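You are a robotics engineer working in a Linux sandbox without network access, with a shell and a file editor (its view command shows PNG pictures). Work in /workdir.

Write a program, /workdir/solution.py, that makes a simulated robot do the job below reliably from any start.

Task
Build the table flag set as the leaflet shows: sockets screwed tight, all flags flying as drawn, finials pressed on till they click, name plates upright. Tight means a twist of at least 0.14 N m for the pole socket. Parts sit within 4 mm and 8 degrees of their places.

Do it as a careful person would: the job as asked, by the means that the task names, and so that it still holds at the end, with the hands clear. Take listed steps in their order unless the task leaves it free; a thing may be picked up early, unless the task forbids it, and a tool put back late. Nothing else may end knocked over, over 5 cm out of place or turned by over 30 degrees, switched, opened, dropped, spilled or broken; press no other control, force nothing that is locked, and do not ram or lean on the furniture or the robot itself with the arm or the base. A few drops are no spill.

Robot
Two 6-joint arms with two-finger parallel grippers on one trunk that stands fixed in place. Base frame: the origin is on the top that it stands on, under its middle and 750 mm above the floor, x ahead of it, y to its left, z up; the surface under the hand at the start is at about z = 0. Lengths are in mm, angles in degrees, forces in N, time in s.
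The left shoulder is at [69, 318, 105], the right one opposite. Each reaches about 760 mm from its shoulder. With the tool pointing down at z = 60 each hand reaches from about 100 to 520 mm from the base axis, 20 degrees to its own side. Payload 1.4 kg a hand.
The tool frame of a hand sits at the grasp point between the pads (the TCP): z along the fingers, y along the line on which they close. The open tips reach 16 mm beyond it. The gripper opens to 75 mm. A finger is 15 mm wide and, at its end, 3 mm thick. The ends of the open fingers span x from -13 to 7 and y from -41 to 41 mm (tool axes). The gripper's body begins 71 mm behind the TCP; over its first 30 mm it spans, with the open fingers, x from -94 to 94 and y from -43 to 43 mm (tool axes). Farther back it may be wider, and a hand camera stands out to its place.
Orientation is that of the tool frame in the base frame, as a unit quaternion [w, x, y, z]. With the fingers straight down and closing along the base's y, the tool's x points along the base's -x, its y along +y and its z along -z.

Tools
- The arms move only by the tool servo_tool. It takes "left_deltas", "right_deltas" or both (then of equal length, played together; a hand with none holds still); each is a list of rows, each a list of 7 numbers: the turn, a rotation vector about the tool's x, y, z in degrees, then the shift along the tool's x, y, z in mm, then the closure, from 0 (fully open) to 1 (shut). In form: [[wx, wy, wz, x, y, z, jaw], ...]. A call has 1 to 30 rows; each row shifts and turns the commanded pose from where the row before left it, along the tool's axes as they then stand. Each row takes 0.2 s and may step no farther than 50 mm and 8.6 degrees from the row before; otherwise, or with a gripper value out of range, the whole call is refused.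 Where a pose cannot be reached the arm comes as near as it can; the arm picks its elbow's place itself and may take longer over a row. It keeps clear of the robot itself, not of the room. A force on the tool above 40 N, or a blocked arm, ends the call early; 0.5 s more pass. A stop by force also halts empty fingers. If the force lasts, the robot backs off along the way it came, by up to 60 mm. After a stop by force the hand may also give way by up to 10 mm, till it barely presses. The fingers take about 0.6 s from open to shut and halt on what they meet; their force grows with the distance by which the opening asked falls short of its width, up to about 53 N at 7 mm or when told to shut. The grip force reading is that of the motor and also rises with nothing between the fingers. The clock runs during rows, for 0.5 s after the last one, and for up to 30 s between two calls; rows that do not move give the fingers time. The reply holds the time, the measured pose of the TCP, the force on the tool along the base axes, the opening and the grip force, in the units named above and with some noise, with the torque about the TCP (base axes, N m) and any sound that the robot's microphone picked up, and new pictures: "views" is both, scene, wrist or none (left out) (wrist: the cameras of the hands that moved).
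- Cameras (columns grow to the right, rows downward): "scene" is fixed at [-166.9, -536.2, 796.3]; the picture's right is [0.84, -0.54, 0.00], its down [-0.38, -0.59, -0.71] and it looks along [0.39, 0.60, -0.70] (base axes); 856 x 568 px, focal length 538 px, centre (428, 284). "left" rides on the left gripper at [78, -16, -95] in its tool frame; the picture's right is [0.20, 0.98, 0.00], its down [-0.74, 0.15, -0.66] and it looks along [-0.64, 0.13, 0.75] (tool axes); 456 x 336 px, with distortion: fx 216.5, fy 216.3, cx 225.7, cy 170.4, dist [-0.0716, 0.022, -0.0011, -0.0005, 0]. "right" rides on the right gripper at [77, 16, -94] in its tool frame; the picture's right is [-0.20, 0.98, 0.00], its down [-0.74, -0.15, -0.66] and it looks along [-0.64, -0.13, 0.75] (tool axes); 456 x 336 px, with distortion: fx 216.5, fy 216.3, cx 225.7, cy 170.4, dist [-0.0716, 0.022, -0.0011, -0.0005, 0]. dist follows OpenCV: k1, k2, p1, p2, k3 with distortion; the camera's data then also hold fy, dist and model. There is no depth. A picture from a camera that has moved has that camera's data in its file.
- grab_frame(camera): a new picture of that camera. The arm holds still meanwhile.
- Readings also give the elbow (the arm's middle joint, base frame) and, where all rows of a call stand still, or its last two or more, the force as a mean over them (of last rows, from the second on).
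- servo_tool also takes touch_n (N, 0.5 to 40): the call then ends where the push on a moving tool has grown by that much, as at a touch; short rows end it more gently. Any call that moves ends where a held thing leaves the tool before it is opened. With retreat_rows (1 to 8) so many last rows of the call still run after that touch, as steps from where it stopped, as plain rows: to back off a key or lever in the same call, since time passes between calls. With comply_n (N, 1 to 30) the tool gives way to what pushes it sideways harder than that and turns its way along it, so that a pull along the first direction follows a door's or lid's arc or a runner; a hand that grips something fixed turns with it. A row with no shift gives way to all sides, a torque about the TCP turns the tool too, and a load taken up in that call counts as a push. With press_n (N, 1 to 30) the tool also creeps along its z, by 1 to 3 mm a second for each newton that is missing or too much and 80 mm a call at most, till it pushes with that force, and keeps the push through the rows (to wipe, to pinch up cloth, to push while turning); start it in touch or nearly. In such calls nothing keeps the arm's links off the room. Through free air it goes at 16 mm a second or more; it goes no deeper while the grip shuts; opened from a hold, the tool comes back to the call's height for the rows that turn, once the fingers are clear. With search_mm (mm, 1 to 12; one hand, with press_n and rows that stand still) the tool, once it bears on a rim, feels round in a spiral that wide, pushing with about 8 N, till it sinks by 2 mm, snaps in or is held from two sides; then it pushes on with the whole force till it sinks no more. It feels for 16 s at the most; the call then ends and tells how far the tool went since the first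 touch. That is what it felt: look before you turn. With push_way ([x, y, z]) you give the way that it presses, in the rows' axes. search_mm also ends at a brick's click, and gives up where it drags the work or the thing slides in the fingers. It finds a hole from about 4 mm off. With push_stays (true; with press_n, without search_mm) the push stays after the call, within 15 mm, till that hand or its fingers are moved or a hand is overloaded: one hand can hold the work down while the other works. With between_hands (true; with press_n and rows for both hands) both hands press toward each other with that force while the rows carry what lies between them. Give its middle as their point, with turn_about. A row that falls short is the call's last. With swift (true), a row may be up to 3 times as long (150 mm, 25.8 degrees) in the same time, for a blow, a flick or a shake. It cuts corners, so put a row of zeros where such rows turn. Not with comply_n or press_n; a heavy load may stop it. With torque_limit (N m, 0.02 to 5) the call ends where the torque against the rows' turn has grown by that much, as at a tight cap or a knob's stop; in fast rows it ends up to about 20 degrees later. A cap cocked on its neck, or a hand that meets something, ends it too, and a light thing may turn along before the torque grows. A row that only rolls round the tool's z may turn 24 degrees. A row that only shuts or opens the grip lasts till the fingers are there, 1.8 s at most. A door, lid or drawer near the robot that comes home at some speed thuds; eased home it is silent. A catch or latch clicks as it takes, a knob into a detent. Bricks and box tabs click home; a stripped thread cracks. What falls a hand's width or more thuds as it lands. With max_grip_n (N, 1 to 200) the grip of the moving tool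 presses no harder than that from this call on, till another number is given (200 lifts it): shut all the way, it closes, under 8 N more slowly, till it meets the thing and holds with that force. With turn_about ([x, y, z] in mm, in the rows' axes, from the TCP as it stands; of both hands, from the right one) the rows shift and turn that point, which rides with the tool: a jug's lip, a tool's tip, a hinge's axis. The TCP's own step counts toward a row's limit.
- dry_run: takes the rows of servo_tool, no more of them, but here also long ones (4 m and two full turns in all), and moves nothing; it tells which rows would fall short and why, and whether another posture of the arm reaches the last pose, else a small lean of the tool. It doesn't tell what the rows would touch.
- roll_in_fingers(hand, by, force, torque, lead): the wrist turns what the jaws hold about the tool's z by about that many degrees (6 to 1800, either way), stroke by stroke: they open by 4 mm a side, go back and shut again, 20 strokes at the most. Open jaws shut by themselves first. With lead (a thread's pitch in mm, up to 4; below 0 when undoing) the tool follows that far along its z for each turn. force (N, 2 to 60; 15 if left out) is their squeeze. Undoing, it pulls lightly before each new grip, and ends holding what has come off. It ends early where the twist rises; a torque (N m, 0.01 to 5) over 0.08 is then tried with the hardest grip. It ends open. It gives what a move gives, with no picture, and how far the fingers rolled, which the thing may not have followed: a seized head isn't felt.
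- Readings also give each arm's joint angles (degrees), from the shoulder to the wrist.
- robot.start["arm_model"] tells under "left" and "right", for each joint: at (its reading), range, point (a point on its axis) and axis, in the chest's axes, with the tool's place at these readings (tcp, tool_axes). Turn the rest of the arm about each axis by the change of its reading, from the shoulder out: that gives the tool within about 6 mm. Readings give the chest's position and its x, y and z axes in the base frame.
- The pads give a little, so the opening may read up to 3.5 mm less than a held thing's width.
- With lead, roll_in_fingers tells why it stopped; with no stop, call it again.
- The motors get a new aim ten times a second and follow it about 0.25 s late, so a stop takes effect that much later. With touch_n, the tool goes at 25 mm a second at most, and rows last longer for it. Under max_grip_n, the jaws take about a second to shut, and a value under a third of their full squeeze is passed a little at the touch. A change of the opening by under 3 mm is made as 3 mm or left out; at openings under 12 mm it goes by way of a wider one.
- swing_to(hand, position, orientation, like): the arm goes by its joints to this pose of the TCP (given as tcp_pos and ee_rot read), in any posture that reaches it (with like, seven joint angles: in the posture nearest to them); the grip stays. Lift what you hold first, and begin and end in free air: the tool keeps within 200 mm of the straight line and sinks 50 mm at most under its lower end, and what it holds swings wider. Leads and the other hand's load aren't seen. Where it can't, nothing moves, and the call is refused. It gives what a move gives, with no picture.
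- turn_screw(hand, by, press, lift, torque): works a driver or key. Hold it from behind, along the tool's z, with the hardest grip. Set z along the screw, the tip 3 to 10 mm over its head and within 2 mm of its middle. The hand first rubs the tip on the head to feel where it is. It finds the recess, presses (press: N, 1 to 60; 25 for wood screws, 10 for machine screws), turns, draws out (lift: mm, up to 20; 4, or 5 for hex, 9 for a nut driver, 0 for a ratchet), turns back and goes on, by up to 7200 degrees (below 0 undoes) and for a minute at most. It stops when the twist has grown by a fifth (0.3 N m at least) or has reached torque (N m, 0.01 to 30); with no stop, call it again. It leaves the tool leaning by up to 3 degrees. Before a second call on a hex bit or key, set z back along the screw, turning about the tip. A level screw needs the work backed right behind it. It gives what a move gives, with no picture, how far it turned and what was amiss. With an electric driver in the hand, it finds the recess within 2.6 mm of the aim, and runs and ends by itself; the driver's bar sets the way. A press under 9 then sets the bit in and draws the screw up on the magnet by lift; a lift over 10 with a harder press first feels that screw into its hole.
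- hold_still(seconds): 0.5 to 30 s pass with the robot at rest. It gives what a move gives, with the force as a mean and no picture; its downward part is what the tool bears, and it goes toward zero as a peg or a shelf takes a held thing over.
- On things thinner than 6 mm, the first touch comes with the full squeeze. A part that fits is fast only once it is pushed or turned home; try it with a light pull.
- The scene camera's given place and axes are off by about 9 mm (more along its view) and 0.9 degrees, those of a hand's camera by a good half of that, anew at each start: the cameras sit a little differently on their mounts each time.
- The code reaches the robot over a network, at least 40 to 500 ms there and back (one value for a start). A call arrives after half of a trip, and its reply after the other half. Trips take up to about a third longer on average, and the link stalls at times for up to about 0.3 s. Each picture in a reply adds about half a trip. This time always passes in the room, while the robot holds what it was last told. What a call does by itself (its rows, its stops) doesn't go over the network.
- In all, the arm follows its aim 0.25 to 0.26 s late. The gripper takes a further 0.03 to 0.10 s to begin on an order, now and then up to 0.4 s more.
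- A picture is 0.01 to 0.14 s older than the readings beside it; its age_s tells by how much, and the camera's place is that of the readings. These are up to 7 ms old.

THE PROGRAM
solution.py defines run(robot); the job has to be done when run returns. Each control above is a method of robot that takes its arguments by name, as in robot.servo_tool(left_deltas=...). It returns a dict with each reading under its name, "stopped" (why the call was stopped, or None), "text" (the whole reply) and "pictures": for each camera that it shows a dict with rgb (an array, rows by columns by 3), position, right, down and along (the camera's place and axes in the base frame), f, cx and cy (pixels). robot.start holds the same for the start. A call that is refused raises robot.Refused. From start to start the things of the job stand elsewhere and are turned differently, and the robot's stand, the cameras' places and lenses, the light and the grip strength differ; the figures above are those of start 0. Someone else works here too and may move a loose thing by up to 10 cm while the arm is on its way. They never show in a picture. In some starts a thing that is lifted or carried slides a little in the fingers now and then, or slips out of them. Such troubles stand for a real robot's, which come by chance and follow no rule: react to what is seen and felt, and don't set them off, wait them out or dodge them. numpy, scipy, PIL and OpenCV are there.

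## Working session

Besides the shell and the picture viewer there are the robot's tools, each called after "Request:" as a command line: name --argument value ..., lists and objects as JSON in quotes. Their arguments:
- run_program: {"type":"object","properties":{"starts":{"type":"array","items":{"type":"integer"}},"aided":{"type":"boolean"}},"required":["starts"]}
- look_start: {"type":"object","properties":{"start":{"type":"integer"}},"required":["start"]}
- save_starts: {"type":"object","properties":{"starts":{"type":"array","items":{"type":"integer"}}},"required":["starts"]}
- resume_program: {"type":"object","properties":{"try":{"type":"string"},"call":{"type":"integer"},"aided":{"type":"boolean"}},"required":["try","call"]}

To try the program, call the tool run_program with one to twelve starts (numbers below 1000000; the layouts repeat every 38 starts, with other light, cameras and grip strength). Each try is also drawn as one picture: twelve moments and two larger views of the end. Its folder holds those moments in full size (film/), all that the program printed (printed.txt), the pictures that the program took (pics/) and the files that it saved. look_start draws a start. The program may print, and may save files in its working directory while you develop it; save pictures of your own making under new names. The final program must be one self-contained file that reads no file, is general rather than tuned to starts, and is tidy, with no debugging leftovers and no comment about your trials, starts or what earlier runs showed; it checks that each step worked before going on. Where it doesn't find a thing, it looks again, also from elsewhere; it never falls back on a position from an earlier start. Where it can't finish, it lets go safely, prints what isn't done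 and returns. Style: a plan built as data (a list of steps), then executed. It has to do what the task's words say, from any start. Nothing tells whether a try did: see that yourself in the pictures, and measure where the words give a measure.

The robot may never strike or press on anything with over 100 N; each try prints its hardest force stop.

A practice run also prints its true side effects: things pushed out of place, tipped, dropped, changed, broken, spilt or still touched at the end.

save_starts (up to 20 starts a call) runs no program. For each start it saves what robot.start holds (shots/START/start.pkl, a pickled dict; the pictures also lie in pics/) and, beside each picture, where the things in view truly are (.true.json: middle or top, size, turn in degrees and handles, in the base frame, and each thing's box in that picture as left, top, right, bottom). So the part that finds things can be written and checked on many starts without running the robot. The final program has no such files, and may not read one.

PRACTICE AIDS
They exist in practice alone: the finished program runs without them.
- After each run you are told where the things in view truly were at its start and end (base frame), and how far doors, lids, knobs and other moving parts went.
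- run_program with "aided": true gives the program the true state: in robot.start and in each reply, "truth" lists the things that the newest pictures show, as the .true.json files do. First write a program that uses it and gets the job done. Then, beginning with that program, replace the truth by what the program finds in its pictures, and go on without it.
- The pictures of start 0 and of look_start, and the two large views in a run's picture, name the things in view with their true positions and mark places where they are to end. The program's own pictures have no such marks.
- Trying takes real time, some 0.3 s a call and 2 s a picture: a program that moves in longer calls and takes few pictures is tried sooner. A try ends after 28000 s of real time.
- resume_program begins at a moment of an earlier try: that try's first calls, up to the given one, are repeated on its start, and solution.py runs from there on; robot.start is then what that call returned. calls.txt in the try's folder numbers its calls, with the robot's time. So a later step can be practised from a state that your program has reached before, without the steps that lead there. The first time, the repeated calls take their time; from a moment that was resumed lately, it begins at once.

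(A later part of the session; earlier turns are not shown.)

```bash
cd /workdir && cat src/f_arm.py && cat src/h_parts.py && cat src/s_plan.py
```

```text
# ---------------------------------------------------------------- the arms

STIFFNESS = np.radians([80, 80, 80, 10, 10, 10])  # N m per degree
SHAKE = np.outer((1.5, -1.1, 0.7, -0.3, 0), (0.35, 0.65, -0.45, -0.5, -0.55, 0.45))
ROW_MM, ROW_DEGREES = 48.0, 8.3
SHORTFALL = re.compile(r"\(row (\d+): .*?short by ([\d.]+) mm")


def friction(q):
    """Degrees that each joint trails its aim."""
    return np.array([0.25, 0.27, 0.1, 0.48, 0.48, 0.43]) + (0, 0.09, 0.13, 0.02, 0.03, 0) * np.abs(weight_torques(q)) / STIFFNESS


def eased(count):
    """Shares of a way, from its first step to its end, that begin and end gently."""
    steps = np.minimum(1, np.minimum(np.arange(count) + 0.8, np.arange(count)[::-1] * 0.8 + 0.3) / 2.2)
    return np.cumsum(steps) / steps.sum()


class Arm:
    """One arm. It is told true poses; it turns them into what the motors must read, and leads their friction."""

    def __init__(self, robot, name):
        self.robot, self.name, self.side = robot, name, SIDES[name]
        self.stated_root = shift(60, 300 * self.side)
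        self.build = Build(self.side, np.eye(4))
        self.gains = np.ones(3)
        self.held, self.grips, self.grasp, self.taken = None, None, None, None
        self.riders = {}  # things that are stuck to the held one, with their poses in its frame
        self.opening = OPENING
        self.way, self.bias = np.zeros(6), np.zeros(6)
        self.stale = np.inf  # rows since the commanded pose was set afresh; endless once it is no longer known
        self.shunned, self.heard = [], ""  # postures that the robot wouldn't take; sounds
        self.take_readings(robot.start)
        self.aim, self.arrived = self.read, self.tool

    def take_readings(self, reply):
        self.reply = reply
        angles, mirror = reply[f"{self.name}_joint angles"], -self.side
        read = np.array([mirror * angles[0], angles[1], angles[3], angles[4], mirror * (angles[5] - 90), mirror * angles[6]])
        frames = links(self.stated_root, read)
        rates = np.radians(1000 * np.array([joint_torques(frames, frames[6, :3, 3], way) for way in np.eye(3)]))
        miss = reply[f"{self.name}_tcp_pos"] - frames[6, :3, 3]
        self.read = read + rates.T @ np.linalg.solve(rates @ rates.T + 12 * np.eye(3), miss)
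        self.heard += reply.get("heard") or ""
        for thing, at in self.load().items():
            thing.pose = self.tool @ at
        self.width, self.force = reply[f"{self.name}_gripper_width"], np.array(reply[f"{self.name}_wrist_force"])

    @property
    def joints(self):
        return self.build.true_joints(self.read, self.way)

    @property
    def tool(self):
        return self.frames(self.joints)[6]

    def frames(self, q):
        return links(self.build.root, q, self.build.tool)

    def solve(self, tool):
        return solve_joints(self.build.root, tool, self.build.tool)

    def leeway(self, q):
        """Degrees left to the nearest joint limit; far below 0 where there is no posture."""
        read = q - self.build.zero
        return np.nan_to_num(np.minimum(read - JOINT_LOW, JOINT_HIGH - read).min(-1), nan=-99)

    def steps(self, aims):
        """The tool's steps from each of these joint aims to the next, as shift and turn."""
        tools = links(self.stated_root, np.clip(aims, JOINT_LOW + 0.3, JOINT_HIGH - 0.3))[:, 6]
        return untwist(inverse(tools[:-1]) @ tools[1:])

    def rows(self, steps):
        jaw = float(np.clip(1 - self.opening / OPENING, 0, 1))
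        return {f"{self.name}_deltas": [[*map(float, step[3:]), *map(float, step[:3]), jaw] for step in steps]}

    def first_short(self, aims):
        """The number of the first of these aims that the robot says it would fall short of, or None."""
        asked = np.unique(np.linspace(0, len(aims) - 1, 30).round().astype(int))
        short = SHORTFALL.search(self.robot.dry_run(**self.rows(self.steps([self.aim, *aims[asked]])))["text"])
        return asked[int(short[1]) - 1] if short else None

    def drive(self, aims, **options):
        """Sends the joints through these aims, and tells why they were stopped, if they were."""
        steps = []
        for aim in np.clip(aims, JOINT_LOW + 0.3, JOINT_HIGH - 0.3):
            splits = (self.steps(np.linspace(self.aim, aim, count)) for count in itertools.count(2))
            steps += list(next(split for split in splits if length(split[:, :3]).max() < ROW_MM and length(split[:, 3:]).max() < ROW_DEGREES))
            self.aim = aim
        for first in range(0, len(steps), 30):
            self.take_readings(self.robot.servo_tool(**self.rows(steps[first:first + 30]), **options))
            short = SHORTFALL.search(self.reply["text"])
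            stop = self.reply["stopped"] or short and float(short[2]) >= 3 and "the pose is out of its reach"
            self.stale += np.inf if stop or short else len(steps[first:first + 30])
            if stop:
                self.aim = self.read
                self.shunned += [self.joints] * bool(short)
                return stop
        return None

    def servo(self, aims, **options):
        stop = self.drive(aims, **options)
        if stop:
            raise Trouble(f"the {self.name} arm was stopped: {stop}")

    def renew_aim(self, after=0):
        """Sets the commanded pose afresh if it has drifted for so many rows, or is not known. Only for use in free air."""
        if self.stale < after:
            return
        aim = np.clip(self.read, JOINT_LOW + 1, JOINT_HIGH - 1)
        tool, mirror = links(self.stated_root, aim)[6], -self.side
        like = [mirror * aim[0], aim[1], 0, aim[2], aim[3], mirror * aim[4] + 90, mirror * aim[5]]
        reply = self.robot.swing_to(hand=self.name, position=tool[:3, 3].tolist(), like=[float(a) for a in like],
                                    orientation=np.roll(Rotation.from_matrix(tool[:3, :3]).as_quat(), 1).tolist())
        self.aim, self.stale, self.bias = aim, 0, np.zeros(6)
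        self.take_readings(reply)

    def aims_for(self, path):
        """Aims that take the joints through true angles in spite of their friction, and the way that each then went last."""
        last, way, aims = self.joints, self.way, []
        lead = np.clip(self.aim - self.read, -friction(last) - 0.4, friction(last) + 0.4)
        for q, usual in zip(path, friction(path)):
            most = np.maximum(usual, np.abs(lead) - 0.03 * np.abs(q - last))
            lead = np.clip(lead + 2 * (q - last), np.where(lead < 0, -most, -usual), np.where(lead > 0, most, usual))
            way, last = np.clip(way + (q - last) / 0.15, -1, 1), q
            aims.append(self.build.read_joints(q, way) + lead)
        return np.array(aims), way

    def follow(self, path, **options):
        """Moves through true joint angles, a row for each."""
        aims, self.way = self.aims_for(np.array(path))
        self.servo(aims, **options)

    def travel(self, stops):
        """Moves in straight lines of the joints through the given postures, and tells whether it got there.

        Of a way that the robot wouldn't follow, no more is tried than the very beginning; an arm that is held up goes back."""
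        path, last = [], self.joints
        for stop in stops:
            tools = self.frames(np.linspace(last, stop, 8))[:, 6]
            steps = untwist(inverse(tools[:-1]) @ tools[1:])
            rows = max(7 * length(steps[:, :3]).max() / 44, 7 * length(steps[:, 3:]).max() / 7.6, np.abs(stop - last).max() / 7)
            path += list(last + (stop - last) * eased(int(rows) + 4)[:, None])
            last = stop
        aims, way = self.aims_for(np.array(path))
        short = self.first_short(aims)
        if short is not None:
            if short < 3:
                self.drive(aims[:5])
            else:
                self.shunned.append(path[short])
            return False
        self.way = way
        self.servo(aims)
        self.bias, self.arrived = np.zeros(6), self.tool
        if np.abs(self.aim - self.read).max() < 3:
            return True
        print("    held up", self.name, self.aim - self.read, self.force, self.stale)
        if self.stale < np.inf:
            self.shunned.append(self.joints)
            self.servo(aims[::-1])
        if np.abs(self.aim - self.read).max() >= 3:
            self.aim, self.stale = self.read, np.inf
        return False

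    def postures(self, tools):
        path = self.solve(tools)
        if self.leeway(path).min() < -1.5:
            raise Trouble(f"the {self.name} arm can't reach that far")
        return path

    def glide(self, goal, step=10.0, **options):
        """Moves the tool in a straight line, by at most step mm a row."""
        way = offset(goal, self.tool)
        count = int(max(length(way[:3]), 2.5 * length(way[3:])) / step + 2.5)
        self.follow(self.postures(nudge(self.tool, way * eased(count)[:, None])), **options)

    def settle(self, posture):
        """Shakes the joints loose from their friction round a posture."""
        self.servo(self.build.read_joints(posture, 0) + SHAKE)
        self.way = np.zeros(6)

    def line_up(self, goal, way, within, tries=3, point=(0, 0, 0)):
        """Comes up to a pose along a way, after shaking the joints loose, till a point of the tool is near enough to its line.

        Tells how near that is."""
        path = self.postures(pose(position=np.outer(np.linspace(-9, 0, 5), way)) @ goal)
        going = np.clip((path[-1] - path[0]) / 0.7, -1, 1)
        wanted = self.build.read_joints(path, going)
        for gain in (0.7, 0.5, 0.4, 0.4)[:tries]:
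            self.servo(np.concatenate([wanted[0] + SHAKE, wanted[1:] + friction(path[-1]) * going]) + self.bias)
            self.way, self.bias = going, np.clip(self.bias + gain * (wanted[-1] - self.read), -2, 2)
            miss = carry(self.tool, [point])[0] - carry(goal, [point])[0]
            miss = length(miss - 0.6 * (miss @ way) * way)
            if miss < within:
                break
        print("      line up", gain, miss, self.bias, self.stale)
        return miss

    def push_offset(self, q, force, way=-UP):
        """What to add to the joint aims for the fingertips to push with a force, straight down or another way."""
        frames = self.frames(q)
        return joint_torques(frames, carry(frames[..., 6, :, :], [(0, 0, 9)])[..., 0, :], force * way) / STIFFNESS

    def set_opening(self, opening, **options):
        self.opening = opening
        self.servo([self.aim] * 2, **options)

    def look(self):
        """A new picture from this hand, at rest."""
        self.servo([self.aim], views="wrist")
        pictures = self.reply.get("pictures") or {}
        if self.name not in pictures:
            pictures = self.robot.grab_frame(camera=self.name)["pictures"]
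        view = View(pictures[self.name])
        view.side, view.read, view.way, view.width = self.side, self.read, self.way, self.width
        return self.place_view(view)

    def place_view(self, view):
        tool = self.frames(self.build.true_joints(view.read, view.way))[6]
        view.place(tool, tool @ self.build.camera, self.gains)
        return view

    def body(self, q):
        """The balls of the arm's links, without the gripper."""
        frames = self.frames(q)
        return np.concatenate([moved_balls(frames[..., k, :, :], balls) for k, balls in enumerate(LINK_BALLS)], -2)

    def load(self):
        """The things that the hand carries, with their poses in tool axes."""
        things = {self.held: np.eye(4), **self.riders} if self.held else {}
        return {thing: inverse(self.grasp) @ at for thing, at in things.items()}

    def hand(self, width, skip=()):
        """The balls of the gripper and of what it carries, in tool axes."""
        load = [moved_balls(at, thing.kind.balls) for thing, at in self.load().items() if thing not in skip]
        return np.concatenate([gripper_balls(self.side, width), *load])


# ---------------------------------------------------------------- the set's parts
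# A part's frame sits at the middle of its foot, z up. The base's x runs to the right as the leaflet shows it.

BASE_TOP, STUD_TOP, SLOT_TOP, BOARD_TOP, HOLDER_TOP = 22.0, 33.0, 30.0, 8.0, 34.0
STUDS = ((-135, 18), (-30, 18), (75, 18))
SLOTS = ((-95, -30), (110, -30))
HOLDERS = ((-60, 70), (0, 70), (60, 70))
RACKS = ((0, -90), (0, -55))
PLINTH = Solid([(x * (164.7 - short), y * (44.4 - narrow), z) for x in (1, -1) for y in (1, -1) for z, short, narrow in
                ((0, 0.6, 0.6), (0.6, 0, 0.6), (0.6, 0.6, 0), (19.2, 0, 1.8), (19.2, 1.8, 0), (21, 1.8, 1.8))], "mahogany")
BASE = Kind("base", [PLINTH] + [lathe([(21, 2.6), (33.5, 2.6)], "steel", at) for at in STUDS]
            + [box((x - 48.6, x + 48.6), (y - 6.7, y + 6.7), *layer) for x, y in SLOTS for layer in (((21, 29.6),), ((29.65, 29.7), "brass"))],
            ("mahogany", "brass"), rims=[box((x - 46.1, x + 46.1), (y - 3.5, y + 3.5), (29.75, 29.8), "rim") for x, y in SLOTS])
SLAB = box((-99.4, 99.4), (-109.6, 109.6), (0, BOARD_TOP), "wood")
BOARD = Kind("board", [SLAB], ("wood",))
POLE_BOARD = Kind("pole board", [SLAB] + [lathe([(BOARD_TOP, 10), (HOLDER_TOP, 10)], None, at) for at in HOLDERS], ("wood",))
FLAG_BOARD = Kind("flag board", [SLAB] + [lathe([(BOARD_TOP, 4), (33, 4)], None, (x, 83)) for x in (-60, 0, 60)]
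                  + [box((x - 50, x + 50), (y - 7, y + 7), (BOARD_TOP, 18)) for x, y in RACKS], ("wood",))
SOCKET = Kind("socket", [lathe([(0, 13.5), (14, 13.5)], "brass"), lathe([(14, 8.65), (38, 8.65)], "brass")],
              ("brass",), ((0, 0), (0, 101), (0, 180)), [rim(38.05, 8.6), rim(38.15, 4.2), rim(-0.05, 13.4), rim(-0.15, 3), rim(14.05, 13.4)])
FINIAL = Kind("finial", [lathe([(0, 7.15), (9, 7.2), (12, 7.75), (15, 7.6), (18, 6.2), (27.5, 0.3)], "brass")],
              ("brass",), ((0, 0), (0, 86), (0, 106)), [rim(-0.05, 7.1), rim(-0.15, 4.3)])
POLE = Kind("pole", [lathe([(0, 3.85), (157, 3.85), (158, 3.1)], "steel"), lathe([(78.6, 6.4), (82.8, 6.4)], "steel")], (), ((0, 0), (0, 90)))
POLE_END = lathe([(-13, 3.85), (-1, 3.85), (0, 3.1)], "steel")
BARE_TOP = Kind("pole top", [POLE_END, lathe([(-50, 3.85), (-13, 3.85)], "steel"), lathe([(-158, 3.85), (-50, 3.85)])], rims=[rim(0.05, 3.2)])
CLAD_TOP = Kind("pole top", [POLE_END, lathe([(-38, 7.3), (-15, 7.3)], "sleeve"), lathe([(-75, 7.3), (-38, 7.3)])], rims=[rim(0.05, 3.2)])


def flag(name, bands, emblem=None):
    """A flag from its bands as (bottom, top, colour) and its emblem as (x, z, half width, half height, colour)."""
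    solids = [lathe([(0, 7.3), (60, 7.3)], "pale")] + [box((7, 90.8), (-0.6, 0.6), band[:2], band[2]) for band in bands]
    if emblem:
        x, z, wide, high, colour = emblem
        solids.append(Solid([(x + wide * np.cos(a), y, z + high * np.sin(a)) for a in np.radians(range(0, 360, 30)) for y in (-0.7, 0.7)], colour))
    return Kind(name, solids, tuple(dict.fromkeys(solid.colour for solid in solids[1:] + solids[:1])), ((0, 0), (90, 0), (-90, 0)), [rim(-0.05, 7.2)])


FLAGS = (flag("Chinese flag", [(2, 58, "red")], (21, 44.5, 5, 5, "brass")),
         flag("office flag", [(10.5, 58, "blue"), (6.5, 10.5, "brass"), (2, 6.5, "blue")], (48.5, 36, 17, 14, "pale")),
         flag("German flag", [(20.7, 39.3, "red"), (2, 20.7, "brass"), (39.3, 58, "black")]))
PLATES = (Kind("China plate", [box((-44.7, 44.7), (-1.9, 1.9), (0, 34.2), "brass")], ("brass",), ((0, 0), (90, 0))),
          Kind("Germany plate", [box((-44.7, 44.7), (-1.9, 1.9), (0, 34.2), "steel")], (), ((0, 0), (90, 0))))
PARTS = (SOCKET, POLE, FINIAL, *FLAGS, *PLATES)

HEAP = Solid([(15 + long * np.cos(a), wide * np.sin(a), z) for z, long, wide in ((45, 135, 100), (95, 120, 90), (150, 60, 50))
              for a in np.radians(range(0, 360, 30))])
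TRAY = Kind("laundry tray", [box((-145.5, 145.5), (-109.5, 109.5), (0, 61), "grey"), HEAP])
LEADS = Kind("tray of leads", [box((-107, 107), (-258, 258), (0, 10.5), "black")], ("black",))
LEAFLET = Kind("leaflet", [box((-230, 230), (0, 325), (-25, 3))])


# ---------------------------------------------------------------- the plan

@dataclass(eq=False)
class Step:
    """One piece of the job, and the kind of part and the place that it is about.

    Stages come in the leaflet's order; within a stage, the order is free."""
    stage: int
    text: str
    action: callable
    kind: Kind = None
    place: int = None
    done: bool = False
    troubles: int = 0


def make_plan():
    places = list(enumerate(("China", "office", "Germany")))
    return [Step(0, "look round", survey),
            Step(1, "find the parts", take_stock),
            Step(2, "pull apart any flags that are stuck together", untangle_flags),
            *(Step(3, f"screw the {name} socket tight", fit_socket, SOCKET, k) for k, name in places),
            *(Step(4, f"stand the {name} pole in its socket", place_pole, POLE, k) for k, name in places),
            *(Step(5, f"fly the {name} flag", fit_flag, FLAGS[k], k) for k, name in places[::-1]),
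            *(Step(6, f"press on the {name} finial", press_finial, FINIAL, k) for k, name in places),
            *(Step(7, f"stand the {kind.name} in its slot", stand_plate, kind, k) for k, kind in enumerate(PLATES)),
            Step(8, "check that all flags still fly as drawn", check_flags)]


MOST_TROUBLES = 6


def attempt(robot, text, action, *arguments):
    """Does something, and tells whether it worked."""
    try:
        action(*arguments)
        return True
    except (Trouble, robot.Refused, ArithmeticError, LookupError, ValueError) as trouble:
        print(f"{text}: {trouble}")
        return False


def back_off(cell, arm):
    """Takes a hand out of its work, the way it came, and sees what it still holds."""
    tight = cell.space(arm).clearance(arm.joints)[0] < 8
    if arm.held is not None and gripping(arm):
        if tight:
            arm.glide(shift(z=np.clip(arm.arrived[2, 3] - arm.tool[2, 3], 12, 100)) @ arm.tool, 4)
    elif tight:
        if arm.held is None and arm.opening == 0 and arm.width > 3:
            let_go(arm)
        withdraw(arm, 30)
    if arm.held is not None:
        check_grip(arm)


def recover(cell, afresh):
    """Gets ready for another try after trouble; to begin afresh, the hands put down what they hold."""
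    cell.busy, cell.zones = None, []
    for arm in cell.arms:
        attempt(cell.robot, "back off", back_off, cell, arm)
    for thing in list(cell.lost):
        seats = [place for place, part in cell.mounted.items() if part is thing]
        attempt(cell.robot, f"find the {thing.kind.name}", *((check_seat, cell, *seats[0]) if seats else (find_again, cell, thing)))
    cell.lost.clear()
    for arm in cell.arms:
        if arm.held is not None and afresh(arm.held):
            attempt(cell.robot, "put the part down", put_away, cell, arm)


def open_steps(cell, steps):
    """The steps still to do, the next one first. A part that has left its seat opens its step again."""
    held = [arm.held.kind for arm in cell.arms if arm.held]
    return sorted((step for step in steps if not step.done or step.kind and (step.kind, step.place) not in cell.mounted),
                  key=lambda step: (step.stage, step.kind not in held, step.troubles))


def carry_out(cell, steps):
    while (step := next(iter(open_steps(cell, steps)), None)) and step.troubles < MOST_TROUBLES:
        cell.troubles = step.troubles
        step.done = attempt(cell.robot, step.text, step.action, cell, *[step.place] * bool(step.kind))
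        if not step.done:
            step.troubles += 1
            recover(cell, lambda part: step.troubles % 2 == 0 and part.kind in (SOCKET, FINIAL, *FLAGS))


def clear_hands(cell):
    recover(cell, lambda part: True)
    for arm in cell.arms:
        attempt(cell.robot, "park", cell.park, arm)


def run(robot):
    cell, steps = Cell(robot), make_plan()
    carry_out(cell, steps)
    clear_hands(cell)
    left = [step.text for step in open_steps(cell, steps)]
    print("not done: " + "; ".join(left) if left else "the flag set is built")
```

```bash
cd /workdir && cat src/j_moves.py && cat x3.py && cat x6.py && cat t100.py
```

```text
# ---------------------------------------------------------------- choosing how to hold and move a part

APPROACH = 40.0  # the straight last stretch to a grip, along the fingers
NEEDED = 4.0  # the least room for the hand at its work; the fingertips may come nearer


class Grips:
    """The ways to hold a kind of part: the tool's poses in the part's frame, and what each costs.

    In the given frame, the pads meet the part at (x, 0, height), depth beyond the TCP, and the tool leans by tilt
    from z toward a heading. The fingers are sent press farther, till they touch what the part lies on; a part that
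    rolls may turn round its z as they shut."""

    def __init__(self, kind, width, opening, force, cost, xs, heights, headings, tilts, depths, frame=np.eye(4), press=0.0, rolls=False):
        self.kind, self.width, self.opening, self.force, self.press, self.rolls = kind, width, opening, force, press, rolls
        x, height, tilt, depth = grid(xs, heights, tilts, depths)
        self.tools, self.costs, free = np.zeros((0, 4, 4)), np.zeros(0), None
        for towards in headings:
            tools = frame @ shift(x, 0, height) @ turn(Z, towards) @ turn(Y, 180 - tilt) @ shift(0.3 * (TIP - depth), 0, -depth)
            if free is None or abs(kind.size[X] - kind.size[Y]) > 1:
                free = self.fitting(tools)
            self.tools = np.concatenate([self.tools, tools[free]])
            self.costs = np.concatenate([self.costs, (cost(x, height, tilt, depth) + np.zeros(len(x)))[free]])

    def fitting(self, tools):
        """At which of the tool poses nothing but the pads meets the part."""
        part, free = Thing(self.kind, np.eye(4)), np.ones(len(tools), bool)
        for gap, back in ((self.width, 0), (self.opening, 0), (self.opening, 12), (self.opening, 30)):
            balls = moved_balls(tools[free] @ shift(z=-back), gripper_balls(1, gap))
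            room = part.distance(balls[..., :3].reshape(-1, 3)).reshape(balls.shape[:2]) - balls[..., 3]
            free[free] = (room.min(1) > -0.45) & (room[:, 2 * len(FINGER_BALLS):].min(1) > 5)
        return free


def both_ways(angles):
    return np.outer((1, -1), angles).ravel()


def overhang(tilt, depth):
    """How far a fingertip reaches past the middle of a rod that crosses the pad at that tilt and depth."""
    return (TIP - depth) * np.abs(np.sin(np.radians(tilt))) + 5.7 * np.abs(np.cos(np.radians(tilt)))


@dataclass
class Move:
    cost: float
    arm: Arm
    grips: Grips
    grasp: np.ndarray
    goal: np.ndarray
    resting: np.ndarray = None  # how the thing will lie, if the goal is only a stop on the table


def work_hand(arm, opening):
    """The gripper's balls as it opens for a grip, shrunk toward the tips by what these may come nearer."""
    balls = gripper_balls(arm.side, opening)
    balls[:, 3] -= np.interp(balls[:, 2], (-30, 5), (0, NEEDED - 0.3))
    return balls


def reach_costs(arm, tools, rise):
    """What it costs to come near the joints' limits at these tool poses, on the way in and above them."""
    postures = arm.solve(np.array([tools, tools @ shift(z=-APPROACH), shift(z=rise) @ tools]))
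    leeway, elbow = arm.leeway(postures).min(0), np.nan_to_num(postures[..., 2]).min(0)
    return np.where((leeway > 2.5) & (elbow > 37), 2 * ramp(leeway, 16, 2) ** 2 + 5 * ramp(elbow, 70, 37) ** 2, np.inf)


def push_costs(arm, tools, force):
    """What it costs in the wrist's strain to push down with a force at these tool poses."""
    postures = np.nan_to_num(arm.solve(tools))
    strain = arm.push_offset(postures, force)
    return np.where(arm.leeway(postures + strain) > 0, (np.abs(strain).max(-1) / 20) ** 2, np.inf)


def room_costs(space, tools, rise):
    """What it costs to come near the things round about at these tool poses, on the way in and above them."""
    costs = np.zeros(len(tools))
    for T in (tools, tools @ shift(z=-APPROACH / 2), tools @ shift(z=-APPROACH), shift(z=rise / 2) @ tools, shift(z=rise) @ tools):
        alive = np.flatnonzero(np.isfinite(costs))
        if len(alive):
            room = space.clearance(np.nan_to_num(space.arm.solve(T[alive])))
            costs[alive] = np.maximum(costs[alive], np.where(room > 1.5, 3 * ramp(room, 16, NEEDED) ** 2 + 6 * ramp(room, NEEDED, 1.5), np.inf))
    return costs


def above_table(tools, hand):
    return (tools[:, 2, :3] @ hand[:, :3].T + tools[:, 2, 3:] - hand[:, 3]).min(1) > NEEDED - 1


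def likeness_to(tools, earlier):
    """For each pose of the tool, to how many of some earlier ones it comes near."""
    return sum(np.exp(-length(tools[:, :3, 3] - tool[:3, 3]) / 40 - length(tools[:, :3, Z] - tool[:3, Z]) / 0.5) for tool in earlier)


def pick_options(cell, arm, thing, grips, rise, skip=()):
    """The grips, cheapest first, by which an arm can take a thing and lift it by rise, with their costs."""
    sunk = -gap_to_things(moved_balls(thing.pose, np.pad(thing.kind.corners, ((0, 0), (0, 1)))), cell.all(POLE_BOARD, FLAG_BOARD, LEADS))
    tools, hand = shift(z=np.clip(sunk, 0, 3)) @ thing.pose @ grips.tools, work_hand(arm, grips.opening)
    alive = np.flatnonzero((np.abs(tools[:, 2, Y]) < 0.55) & (tools[:, 2, Z] < 0.2) & above_table(tools, hand))
    costs = grips.costs[alive] + reach_costs(arm, tools[alive], rise) + 8 * tools[alive, 2, Y] ** 2
    costs += 7 * likeness_to(tools[alive], thing.missed)
    alive, costs = cheap_first(alive, costs, 900)
    alive, costs = cheap_first(alive, costs + room_costs(cell.space(arm, hand, [thing, *skip]), tools[alive], rise), 400)
    return grips.tools[alive], costs


def cheapest_move(cell, arm, thing, grips, grasps, costs, goals, goal_costs, rise, skip=(), force=0):
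    """The best pair of one of the grasps and one of the goals, where the thing comes down from rise above it."""
    if not len(grasps) or not len(goals):
        return None
    goal, grasp = grid(np.arange(len(goals)), np.arange(len(grasps)))
    totals = costs[grasp] + (goal_costs + np.zeros(len(goals)))[goal]
    order, space, best = np.argsort(totals, kind="stable"), cell.space(arm, work_hand(arm, grips.opening), [thing, *skip]), None
    for pairs in np.array_split(order, len(order) // 3000 + 1):
        if best is not None and totals[pairs[0]] > best.cost - 0.3:
            break
        pairs = pairs[above_table(goals[goal[pairs]] @ grasps[grasp[pairs]], space.hand)]
        tools = goals[goal[pairs]] @ grasps[grasp[pairs]]
        sums = totals[pairs] + reach_costs(arm, tools, rise) + (push_costs(arm, tools, force) if force else 0) + 4 * likeness_to(tools, thing.failed)
        pairs, sums = cheap_first(pairs, sums, 600)
        for first in range(0, len(pairs), 100):
            if best is not None and sums[first] > best.cost - 0.3:
                break
            batch = pairs[first:first + 100]
            tools = goals[goal[batch]] @ grasps[grasp[batch]]
            full = sums[first:first + 100] + room_costs(space, tools, rise)
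            if force:
                strained = arm.solve(tools) + arm.push_offset(arm.solve(tools), force)
                full[space.gaps(strained)[:, 1] < 0] = np.inf
            if full.min() < (np.inf if best is None else best.cost):
                best = Move(full.min(), arm, grips, grasps[grasp[batch[full.argmin()]]], goals[goal[batch[full.argmin()]]])
    return best


def cheapest(moves):
    return min((move for move in moves if move is not None), key=lambda move: move.cost, default=None)


def all_round(at, step=15):
    """A pose, turned to every heading about its own z."""
    return at @ turn(Z, np.arange(0, 360, step))


def squared_up(T):
    """The pose of a round part, turned about its own z till its y is level and its x points down."""
    return T @ turn(Z, np.degrees(np.arctan2(-T[2, Y], -T[2, X])))
_attempt=attempt
STATE=[]; LAST_STAGE=99
class Abort(BaseException): pass
CAP_CLOCK,CAP_TROUBLES=4800,14
def attempt(robot,text,action,*a):
    cell=CELL[0]; steps=STATE[0]; step=next((s for s in steps if s.text==text),None)
    if step:
        if cell.robot.n: checkpoint(cell,0,text,[(s.text,s.troubles,s.done) for s in steps])
        if cell.robot.last['clock']-STATE[1]>CAP_CLOCK or sum(s.troubles for s in steps)-STATE[2]>=CAP_TROUBLES: raise Abort
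        print('##',text,step.troubles)
    def f(*a):
        try: action(*a)
        except Trouble: print('TROUBLE at call',cell.robot.n,[l for l in cell.robot.last['text'].split('\n') if l.startswith(('heard','stop'))]); raise
        except Exception: print('TROUBLE CRASH'); traceback.print_exc(file=sys.stdout); raise Trouble('crash')
        finally: sys.stdout.flush()
    return _attempt(robot,text,f,*a)
def run(robot):
    real=sys.stdout; sys.stdout=open('out.txt','w')
    cell,i,state=begin(robot); steps=make_plan()
    for t,n,d in state or ():
        for s in steps:
            if s.text==t: s.troubles,s.done=n,d
    STATE.extend([steps,robot.start['clock'],sum(s.troubles for s in steps)])
    steps[:]=[s for s in steps if s.stage<=LAST_STAGE]
    try: carry_out(cell,steps); print('##','end'); clear_hands(cell)
    except Abort: print('## aborted')
    left=open_steps(cell,steps); print('the flag set is built' if not left else 'not done')
    finish(cell); sys.stdout.close(); sys.stdout=real
    print(len(left),'left;',sum(s.troubles for s in steps),'troubles')
# experiments by start number
N=int(os.getcwd().split('start')[-1]) if 'start' in os.getcwd() else 0
_make_plan=make_plan
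CAP_CLOCK=1300
if N in (56,60,74): LAST_STAGE=2
elif N==72: LAST_STAGE=3; CAP_CLOCK=1500
else:
    def make_plan(): return [s for s in _make_plan() if s.stage in (0,1,7)]
    def fly_flag(*a): pass
    _pick=pick; DROPPED=set(); RNG=np.random.default_rng(N)
    def pick(cell,thing,move,views,rise):
        _pick(cell,thing,move,views,rise); arm=move.arm
        if thing.kind.name in DROPPED: return
        DROPPED.add(thing.kind.name)
        ms=list(itertools.islice(resting_moves(cell,thing,[(arm,arm.grips,arm.grasp[None],np.zeros(1))],thing.kind.rests[0],[0]),8))
        m=ms[RNG.integers(len(ms))]
        if N in (63,79):
            print('EXP table stop'); set_down(cell,m,LIFT); return
        print('EXP let fall at',m.goal[:3,3])
        cell.go(arm,arm.solve(shift(z=35)@m.goal@arm.grasp))
        arm.glide(shift(z=RNG.uniform(25,70))@m.goal@turn(X,RNG.choice((-15,15)))@arm.grasp,8)
        arm.opening=14; arm.drive([arm.aim]*3); arm.opening=0; arm.drive([arm.aim]*4)
        check_grip(arm)
import build; build.build((),'S.py')
from vv import *
import re,glob
def tl(v):
    T=v.truth if hasattr(v,'truth') else None
    return T
for d in sorted(glob.glob('runs/04[012]_start*')):
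    run=d[5:]; cs=calls(run); D={c:pickle.load(open(f'{d}/views/{c:04d}.pkl','rb')) for c in cs}
    for name,k in (('China plate',0),('Germany plate',1)):
        prev=False
        for i,c in enumerate(cs[:-1]):
            th={n:(p,h) for n,p,h in D[c]['things']}
            if name not in th or 'base' not in th: continue
            p,h=th[name]; inb=(inverse(th['base'][0])@p)[:3,3]
            if prev and not h and abs(inb[2]-22)<.1 and length(inb[:2]-SLOTS[k])<.1:
                v0,v1=vload(run,c),vload(run,cs[i+1]); base=next(t for t in v1.things if t.kind is BASE); part=next(t for t in v1.things if t.kind.name==name)
                others=[t for t in v1.things if t is not part]
                class C: pass
                cell=C(); cell.base=base; cell.others=lambda *b:[t for t in v1.things if t not in b]
                import io,contextlib
                with contextlib.redirect_stdout(io.StringIO()): views=[v0,by_base(cell,v1,part.pose[:3,3])]
                T=D[cs[i+1]]['truth'] or []
                if not isinstance(T,list): T=sum([v if isinstance(v,list) else v['things'] for v in T.values()],[])
                tr=next(((t['centre'][2],t['tilt']) for t in T if t['name'].startswith(name.split()[0].lower()+' name')),None)
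                s=''
                for end in (0,45,-45):
                    st=part.pose@shift(end)@turn(Y,end/45*5.3)@shift(-end)
                    f=fit_thing(part.kind,st,views,others,(1.5,1.5,2,3,3,3),(5,3,2))
                    r=(carry(f.pose,part.kind.corners)[:,2]-carry(part.pose,part.kind.corners)[:,2]); pitch=np.degrees(np.arcsin((inverse(part.pose)@f.pose)[2,0]))
                    s+=f' | {f.support:.2f} rise {r.max():5.1f} pitch {pitch:5.1f}'
                print(run,name[:3],c,tr,s)
            prev=h
```

```bash
cd /workdir && sed -n 1,260p src/l_handling.py
```

```text
# ---------------------------------------------------------------- finding a part again

def look_round(cell, point, distance, count, views=(), **options):
    """The given views of a point and so many more, each from another side."""
    views = list(views)
    for _ in range(count):
        views.append(cell.look_at(point, distance, apart_from=views, **options))
    return views


def alike(one, other, kind):
    """Whether two poses of a kind of thing are about the same."""
    axis = [kind.middle, kind.middle + (0, 0, 15), kind.middle + (15 * (kind.size[X] > kind.size[Y] + 1), 0, 0)]
    return length(carry(one, axis) - carry(other, axis)).max() < 6


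def carrier(cell, thing):
    """The board that a thing stands or lies on, if any."""
    feet = carry(thing.pose, thing.kind.corners)
    return next((board for board in cell.all(POLE_BOARD, FLAG_BOARD) if board is not thing and board.distance(feet).min() < 3), None)


def locate(cell, thing):
    """Finds a thing afresh from near, and gives the views. If it is not where it was, the hands look ever farther round."""
    kind, others, board = thing.kind, cell.others(thing), carrier(cell, thing)
    for _ in range(3):
        spot, views, reach = thing.middle(), [], 10 + 0.4 * kind.size.max()
        for count in (2, 1, 1):
            views = look_round(cell, spot, 150 + 0.4 * kind.size.max(), count, views, skip=[thing])
            known = fit_thing(kind, thing.pose, views, others)
            racked = kind in (POLE, *PLATES) and known.support > 0.6
            found = [known] + ([] if racked else search(kind, views, spot - reach, spot + reach, others))
            if not any(seen.support > 0.75 for seen in found):
                found += second_opinions(max(found, key=Thing.merit), views, others)
            best = max(found, key=lambda seen: seen.merit() + 0.06 * (seen is known))
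            print(f"    {kind.name} scores {best.score:.2f} {best.support:.2f} (known {known.score:.2f} {known.support:.2f}), {length(best.middle() - spot):.1f} mm from where it was, lean {lean(best.pose):.0f}")
            if best.score < 0.2 or best.support > 0.7 and (len(views) > 2 or best.score > SURE and alike(best.pose, thing.pose, kind)):
                break
        if (best.score > 0.6 * SURE and kind.colours or best.support > 0.6) and length(best.middle() - spot) < 2 * reach:
            reversed_pole = kind is POLE and best.pose[:3, Z] @ thing.pose[:3, Z] < -0.5  # its ends look all but alike
            thing.pose, thing.score = best.pose @ (shift(z=kind.size[Z] + 3.4) @ turn(X, 180) if reversed_pole else np.eye(4)), best.score
            if kind is FLAGS[0]:
                thing.pose = stars_up(thing, [view.without(cell.all(*FLAGS[1:])) for view in views])
            if kind in PLATES and lean(thing.pose) > 30:
                thing.pose = lettering_up(thing, views)
            return views
        print(f"the {kind.name} is not where it was")
        if board and not kind.colours:
            find_again(cell, board)
            board = None
            continue
        cell.views = look_round(cell, spot, 290, 2)
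        found = search(kind, cell.views + views, spot - 170, spot + 170, others)
        if not found or found[0].score < 0.6 * SURE:
            cell.things = others
            try:
                found = find_for_sure(cell, kind, 1, *TABLE)
            finally:
                cell.things = others + [thing]
        thing.pose, cell.views = found[0].pose, []
    raise Trouble(f"the {kind.name} doesn't show clearly")


def move_along(cell, stand, to):
    """Sets the base or a board to a new pose, with all that is on it."""
    change = twist(untwist(to @ inverse(stand.pose)))
    load = cell.mounted.values() if stand is cell.base else [thing for thing in cell.loose(*PARTS) if carrier(cell, thing) is stand]
    for thing in (stand, *load):
        thing.pose = change @ thing.pose


def find_again(cell, stand):
    """Looks for the base or a board that has been moved; a board is taken to have turned the least that its outline allows."""
    known = stand.pose
    try:
        locate(cell, stand)
    finally:
        found, stand.pose = stand.pose, known
    half_turn = 180 * (stand is not cell.base and abs(wrap(heading(found) - heading(known))) > 90)
    move_along(cell, stand, found @ turn(Z, half_turn))


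def sight_stand(cell, stand, views, point):
    """The base or a board as the views show it near a point."""
    def fitted(aside):
        return fit_thing(stand.kind, shift(*stand.pose[:2, 3]) @ turn(Z, heading(stand.pose)) @ shift(*aside), views, cell.others(stand),
                         (3, 3, 0.8, 0.15, 0.15, 0.6), (6, 4, 3, 2), carry(inverse(stand.pose), [point])[0])

    seen = fitted((0, 0))
    if seen.support < 0.75:
        other = max(map(fitted, ((-7, 0), (7, 0), (-15, 0), (15, 0), (0, -7), (0, 7))), key=lambda seen: np.nan_to_num(seen.support))
        seen = other if other.support > seen.support + 0.1 else seen
    print(f"    {stand.kind.name} seen {seen.score:.2f} {seen.support:.2f}", carry(seen.pose @ inverse(stand.pose), [point])[0] - point, offset(seen.pose, stand.pose)[3:])
    return seen


def confirm(cell, thing, view, views):
    """Checks in a new view that a thing is still where the older views showed it, and refines its pose."""
    slack, others = (1.5, 1.5, 1.5, 3, 3, 3), cell.others(thing)
    seen = fit_thing(thing.kind, thing.pose, [view], others, slack, (4, 3, 2))
    before = thing.pose
    if seen.support < (0.3 if cell.troubles else 0.42) and seen.score < 0.8 * min(thing.score, SURE):
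        raise Trouble(f"the {thing.kind.name} has moved ({seen.score:.2f} {seen.support:.2f})")
    thing.pose = fit_thing(thing.kind, thing.pose, [view, *views], others, slack, (3, 2, 2)).pose
    print(f"    confirmed {seen.score:.2f} {seen.support:.2f}", offset(thing.pose, before))


# ---------------------------------------------------------------- taking and setting down

def gripping(arm):
    return max(arm.grips.width - (4.5 if arm.grips.width > 6 else 2.6), 0.25) < arm.width < arm.grips.width + 2.5


def check_grip(arm):
    """Looks how the held thing sits between the pads, and gives the picture."""
    view, thing = arm.look().moved(np.eye(4), 0.05), arm.held
    if arm.width < min(arm.grips.width / 5, 1.5):
        arm.held, thing.pose = None, shift(z=12 - thing.middle()[Z]) @ thing.pose
        raise Trouble(f"the {thing.kind.name} is not between the fingers")
    if thing.kind is not POLE:  # the camera looks along a pole, and can't tell how it leans
        fit_grasp(arm, [view])
    return view


def likely_turns(kind, start, views, angles):
    """The two turns of a pose about its own z, well apart, that go best with the colours in the views."""
    poses = start @ turn(Z, angles)
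    scores = agreement(kind, poses, views)
    return [poses[scores.argmax()], poses[np.where(np.abs(wrap(angles - angles[scores.argmax()])) > 14, scores, -9).argmax()]]


def fit_grasp(arm, views):
    """Sets the held thing to where the views show it, and tells how well they do."""
    kind, before, rolls = arm.held.kind, inverse(arm.grasp), arm.grips.rolls
    frame = turn(Y, -np.degrees(np.arctan2(before[X, Z], before[Z, Z])))  # y along the closing line, z along the part
    pivot = carry(arm.grasp, [(-2, 0, 7)])[0] * (not rolls, not rolls, 1)
    views = [view.moved(frame @ inverse(arm.tool), view.sway) for view in views]

    def fitted(start, prior, loose=1.0, aside=np.zeros(6)):
        slack = np.array((1.2 * loose, 0.4, 1.2 * loose, 1, 2.5 * loose, 5 if rolls else 1))
        start = nudge(start @ shift(*pivot), aside) @ shift(*-pivot)
        return fit_outline(kind.drawn, start, views, slack, reaches=(4, 3, 2, 2), prior=prior, pivot=pivot)

    starts = [frame @ before]
    if rolls:
        starts += likely_turns(kind, starts[0], views, np.arange(-60, 61, 3))
    prior = frame @ inverse(arm.taken)
    fits = [fitted(start, prior @ turn(Z, rolls * heading(inverse(prior) @ start))) for start in starts]
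    best = max(fits, key=lambda fit: fit.support * ramp(fit.count, 0, fits[0].count + 1) + 0.03 * (fit is fits[0]))
    start = best.pose
    if best.support < 0.75:
        slides = np.concatenate([np.column_stack(grid((-4, 0, 4), [0], (-8, -4, 0, 4, 8), [0], (-10, 0, 10), [0])),
                                 np.column_stack(grid((-3, 3), [0], (-3, 3), [0], range(30, 331, 25) if kind in (SOCKET, FINIAL) else (-28, 28), [0]))])
        slid = max((fitted(start, None, 2, slide) for slide in slides), key=lambda fit: fit.support * min(fit.count / max(best.count, 1), 1))
        if slid.support > best.support + 0.12:
            print(f"the {kind.name} has slid in the fingers ({best.support:.2f})")
            best, arm.taken = slid, inverse(slid.pose) @ frame
    print(f"    in hand: width {arm.width:.1f} support {best.support:.2f} n {best.count}", offset(best.pose @ shift(*pivot), frame @ before @ shift(*pivot)), best.spread)
    arm.grasp = twist(untwist(inverse(best.pose) @ frame))
    arm.held.pose = arm.tool @ inverse(arm.grasp)
    return best.support


def side_views(cell, arm, earlier):
    """Pictures of the held part's foot from the other hand, placed by where they show this hand.

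    One is enough if the last of the earlier views looks at the foot from the side, too."""
    part, views = arm.held, []
    foot, hand = part.pose[:3, 3], gripper_pieces(arm.tool, arm.width)
    solids = [Solid(carry(T, solid.corners), solid.colour) for solid, T in hand + [(solid, part.pose) for solid in part.kind.drawn]]
    slanting = earlier[-1].shows([foot - 10 * UP]) > 0.5 and unit(earlier[-1].camera[:3, 3] - foot)[Z] < 0.8
    cell.busy = arm
    try:
        for _ in range(3):
            view = cell.look_at(foot, 165, skip=[part], square_to=(earlier + views)[-1], elevation=25)
            fit = fit_outline(solids, best_shift(solids, np.eye(4), [view], 10), [view], (3, 3, 3, 0.05, 0.05, 0.05), reaches=(4, 3, 2), pivot=foot)
            print(f"    side view {fit.support:.2f} n {fit.count}", fit.pose[:3, 3], "way", unit(view.camera[:3, 3] - foot))
            views += [view.moved(inverse(fit.pose), 0.4).behind(arm)] * (fit.support > 0.4)
            if len(views) + slanting >= 2:
                break
    except Trouble as trouble:
        print(trouble)
    try:
        cell.park(cell.other(arm))
    finally:
        cell.busy = None
    return views


def close_on(arm, thing, grips, grasp):
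    """Shuts the fingers on a thing that lies about as planned between them; the pads bring it into their middle."""
    arm.set_opening(0, max_grip_n=grips.force)
    arm.grips = grips
    if not gripping(arm):
        width = arm.width
        arm.set_opening(grips.opening)
        raise Trouble(f"the fingers missed the {thing.kind.name} and shut to {width:.0f} mm")
    arm.held, arm.riders, arm.grasp = thing, {}, grasp @ twist(untwist(inverse(thing.pose @ grasp) @ arm.tool) * (1, 0, 1, 0, 1, 0))
    arm.taken = arm.grasp


def let_go(arm):
    arm.held = None
    arm.set_opening(arm.grips.opening)


def withdraw(arm, by=APPROACH):
    """Draws the hand back along its fingers, as far as its joints allow."""
    tools = arm.tool @ shift(z=np.linspace(0, -by, 9))
    arm.glide(tools[np.cumprod(arm.leeway(arm.solve(tools[1:])) > 0).sum()], 8)


def take_hold(arm, thing, move):
    """Goes the last stretch to a thing, and shuts the fingers on it."""
    tool = thing.pose @ move.grasp
    arm.glide(tool @ shift(z=-19), 8)
    arm.line_up(tool @ shift(z=-10), tool[:3, Z], 1.1)
    arm.glide(tool @ shift(z=move.grips.press), 4)
    print("    pick miss", offset(arm.tool, tool))
    if length(offset(arm.tool, tool)[3:]) > 2.2 or length(offset(arm.tool, tool)[:3]) > 9:
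        raise Trouble(f"the hand doesn't get square to the {thing.kind.name}")
    close_on(arm, thing, move.grips, move.grasp)


def pick(cell, thing, move, views, rise):
    """Takes a thing and lifts it; if its board comes up with it, both are set back."""
    arm, board = move.arm, carrier(cell, thing)
    thing.missed += (thing.pose @ move.grasp,)
    cell.go(arm, arm.solve(thing.pose @ move.grasp @ shift(z=-APPROACH)), move.grips.opening)
    view = arm.look()
    confirm(cell, thing, view, views)
    board_shows = board and sight_stand(cell, board, [view], thing.middle()).support > 0.6
    take_hold(arm, thing, move)
    taken = arm.tool
    arm.glide(shift(z=rise) @ taken, 8)
    view = check_grip(arm)
    if board_shows and sight_stand(cell, board, [view], taken[:3, 3]).support < 0.3:
        arm.glide(taken, 4)
        let_go(arm)
        cell.lost.add(board)
        raise Trouble(f"the {thing.kind.name} sticks in its {board.kind.name}")
    thing.missed = thing.missed[:-1]


def set_down(cell, move, rise):
    arm = move.arm
    cell.go(arm, arm.solve(shift(z=rise) @ move.goal @ arm.grasp))
    check_grip(arm)
    tool = move.goal @ arm.grasp
    arm.glide(shift(z=14) @ tool, 8)
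    arm.line_up(shift(z=5) @ tool, -UP, 1.5, 2)
    arm.glide(tool, 3)
    print("    set down miss", offset(arm.tool, tool))
    thing = arm.held
    let_go(arm)
    thing.pose = move.resting
    withdraw(arm)
```

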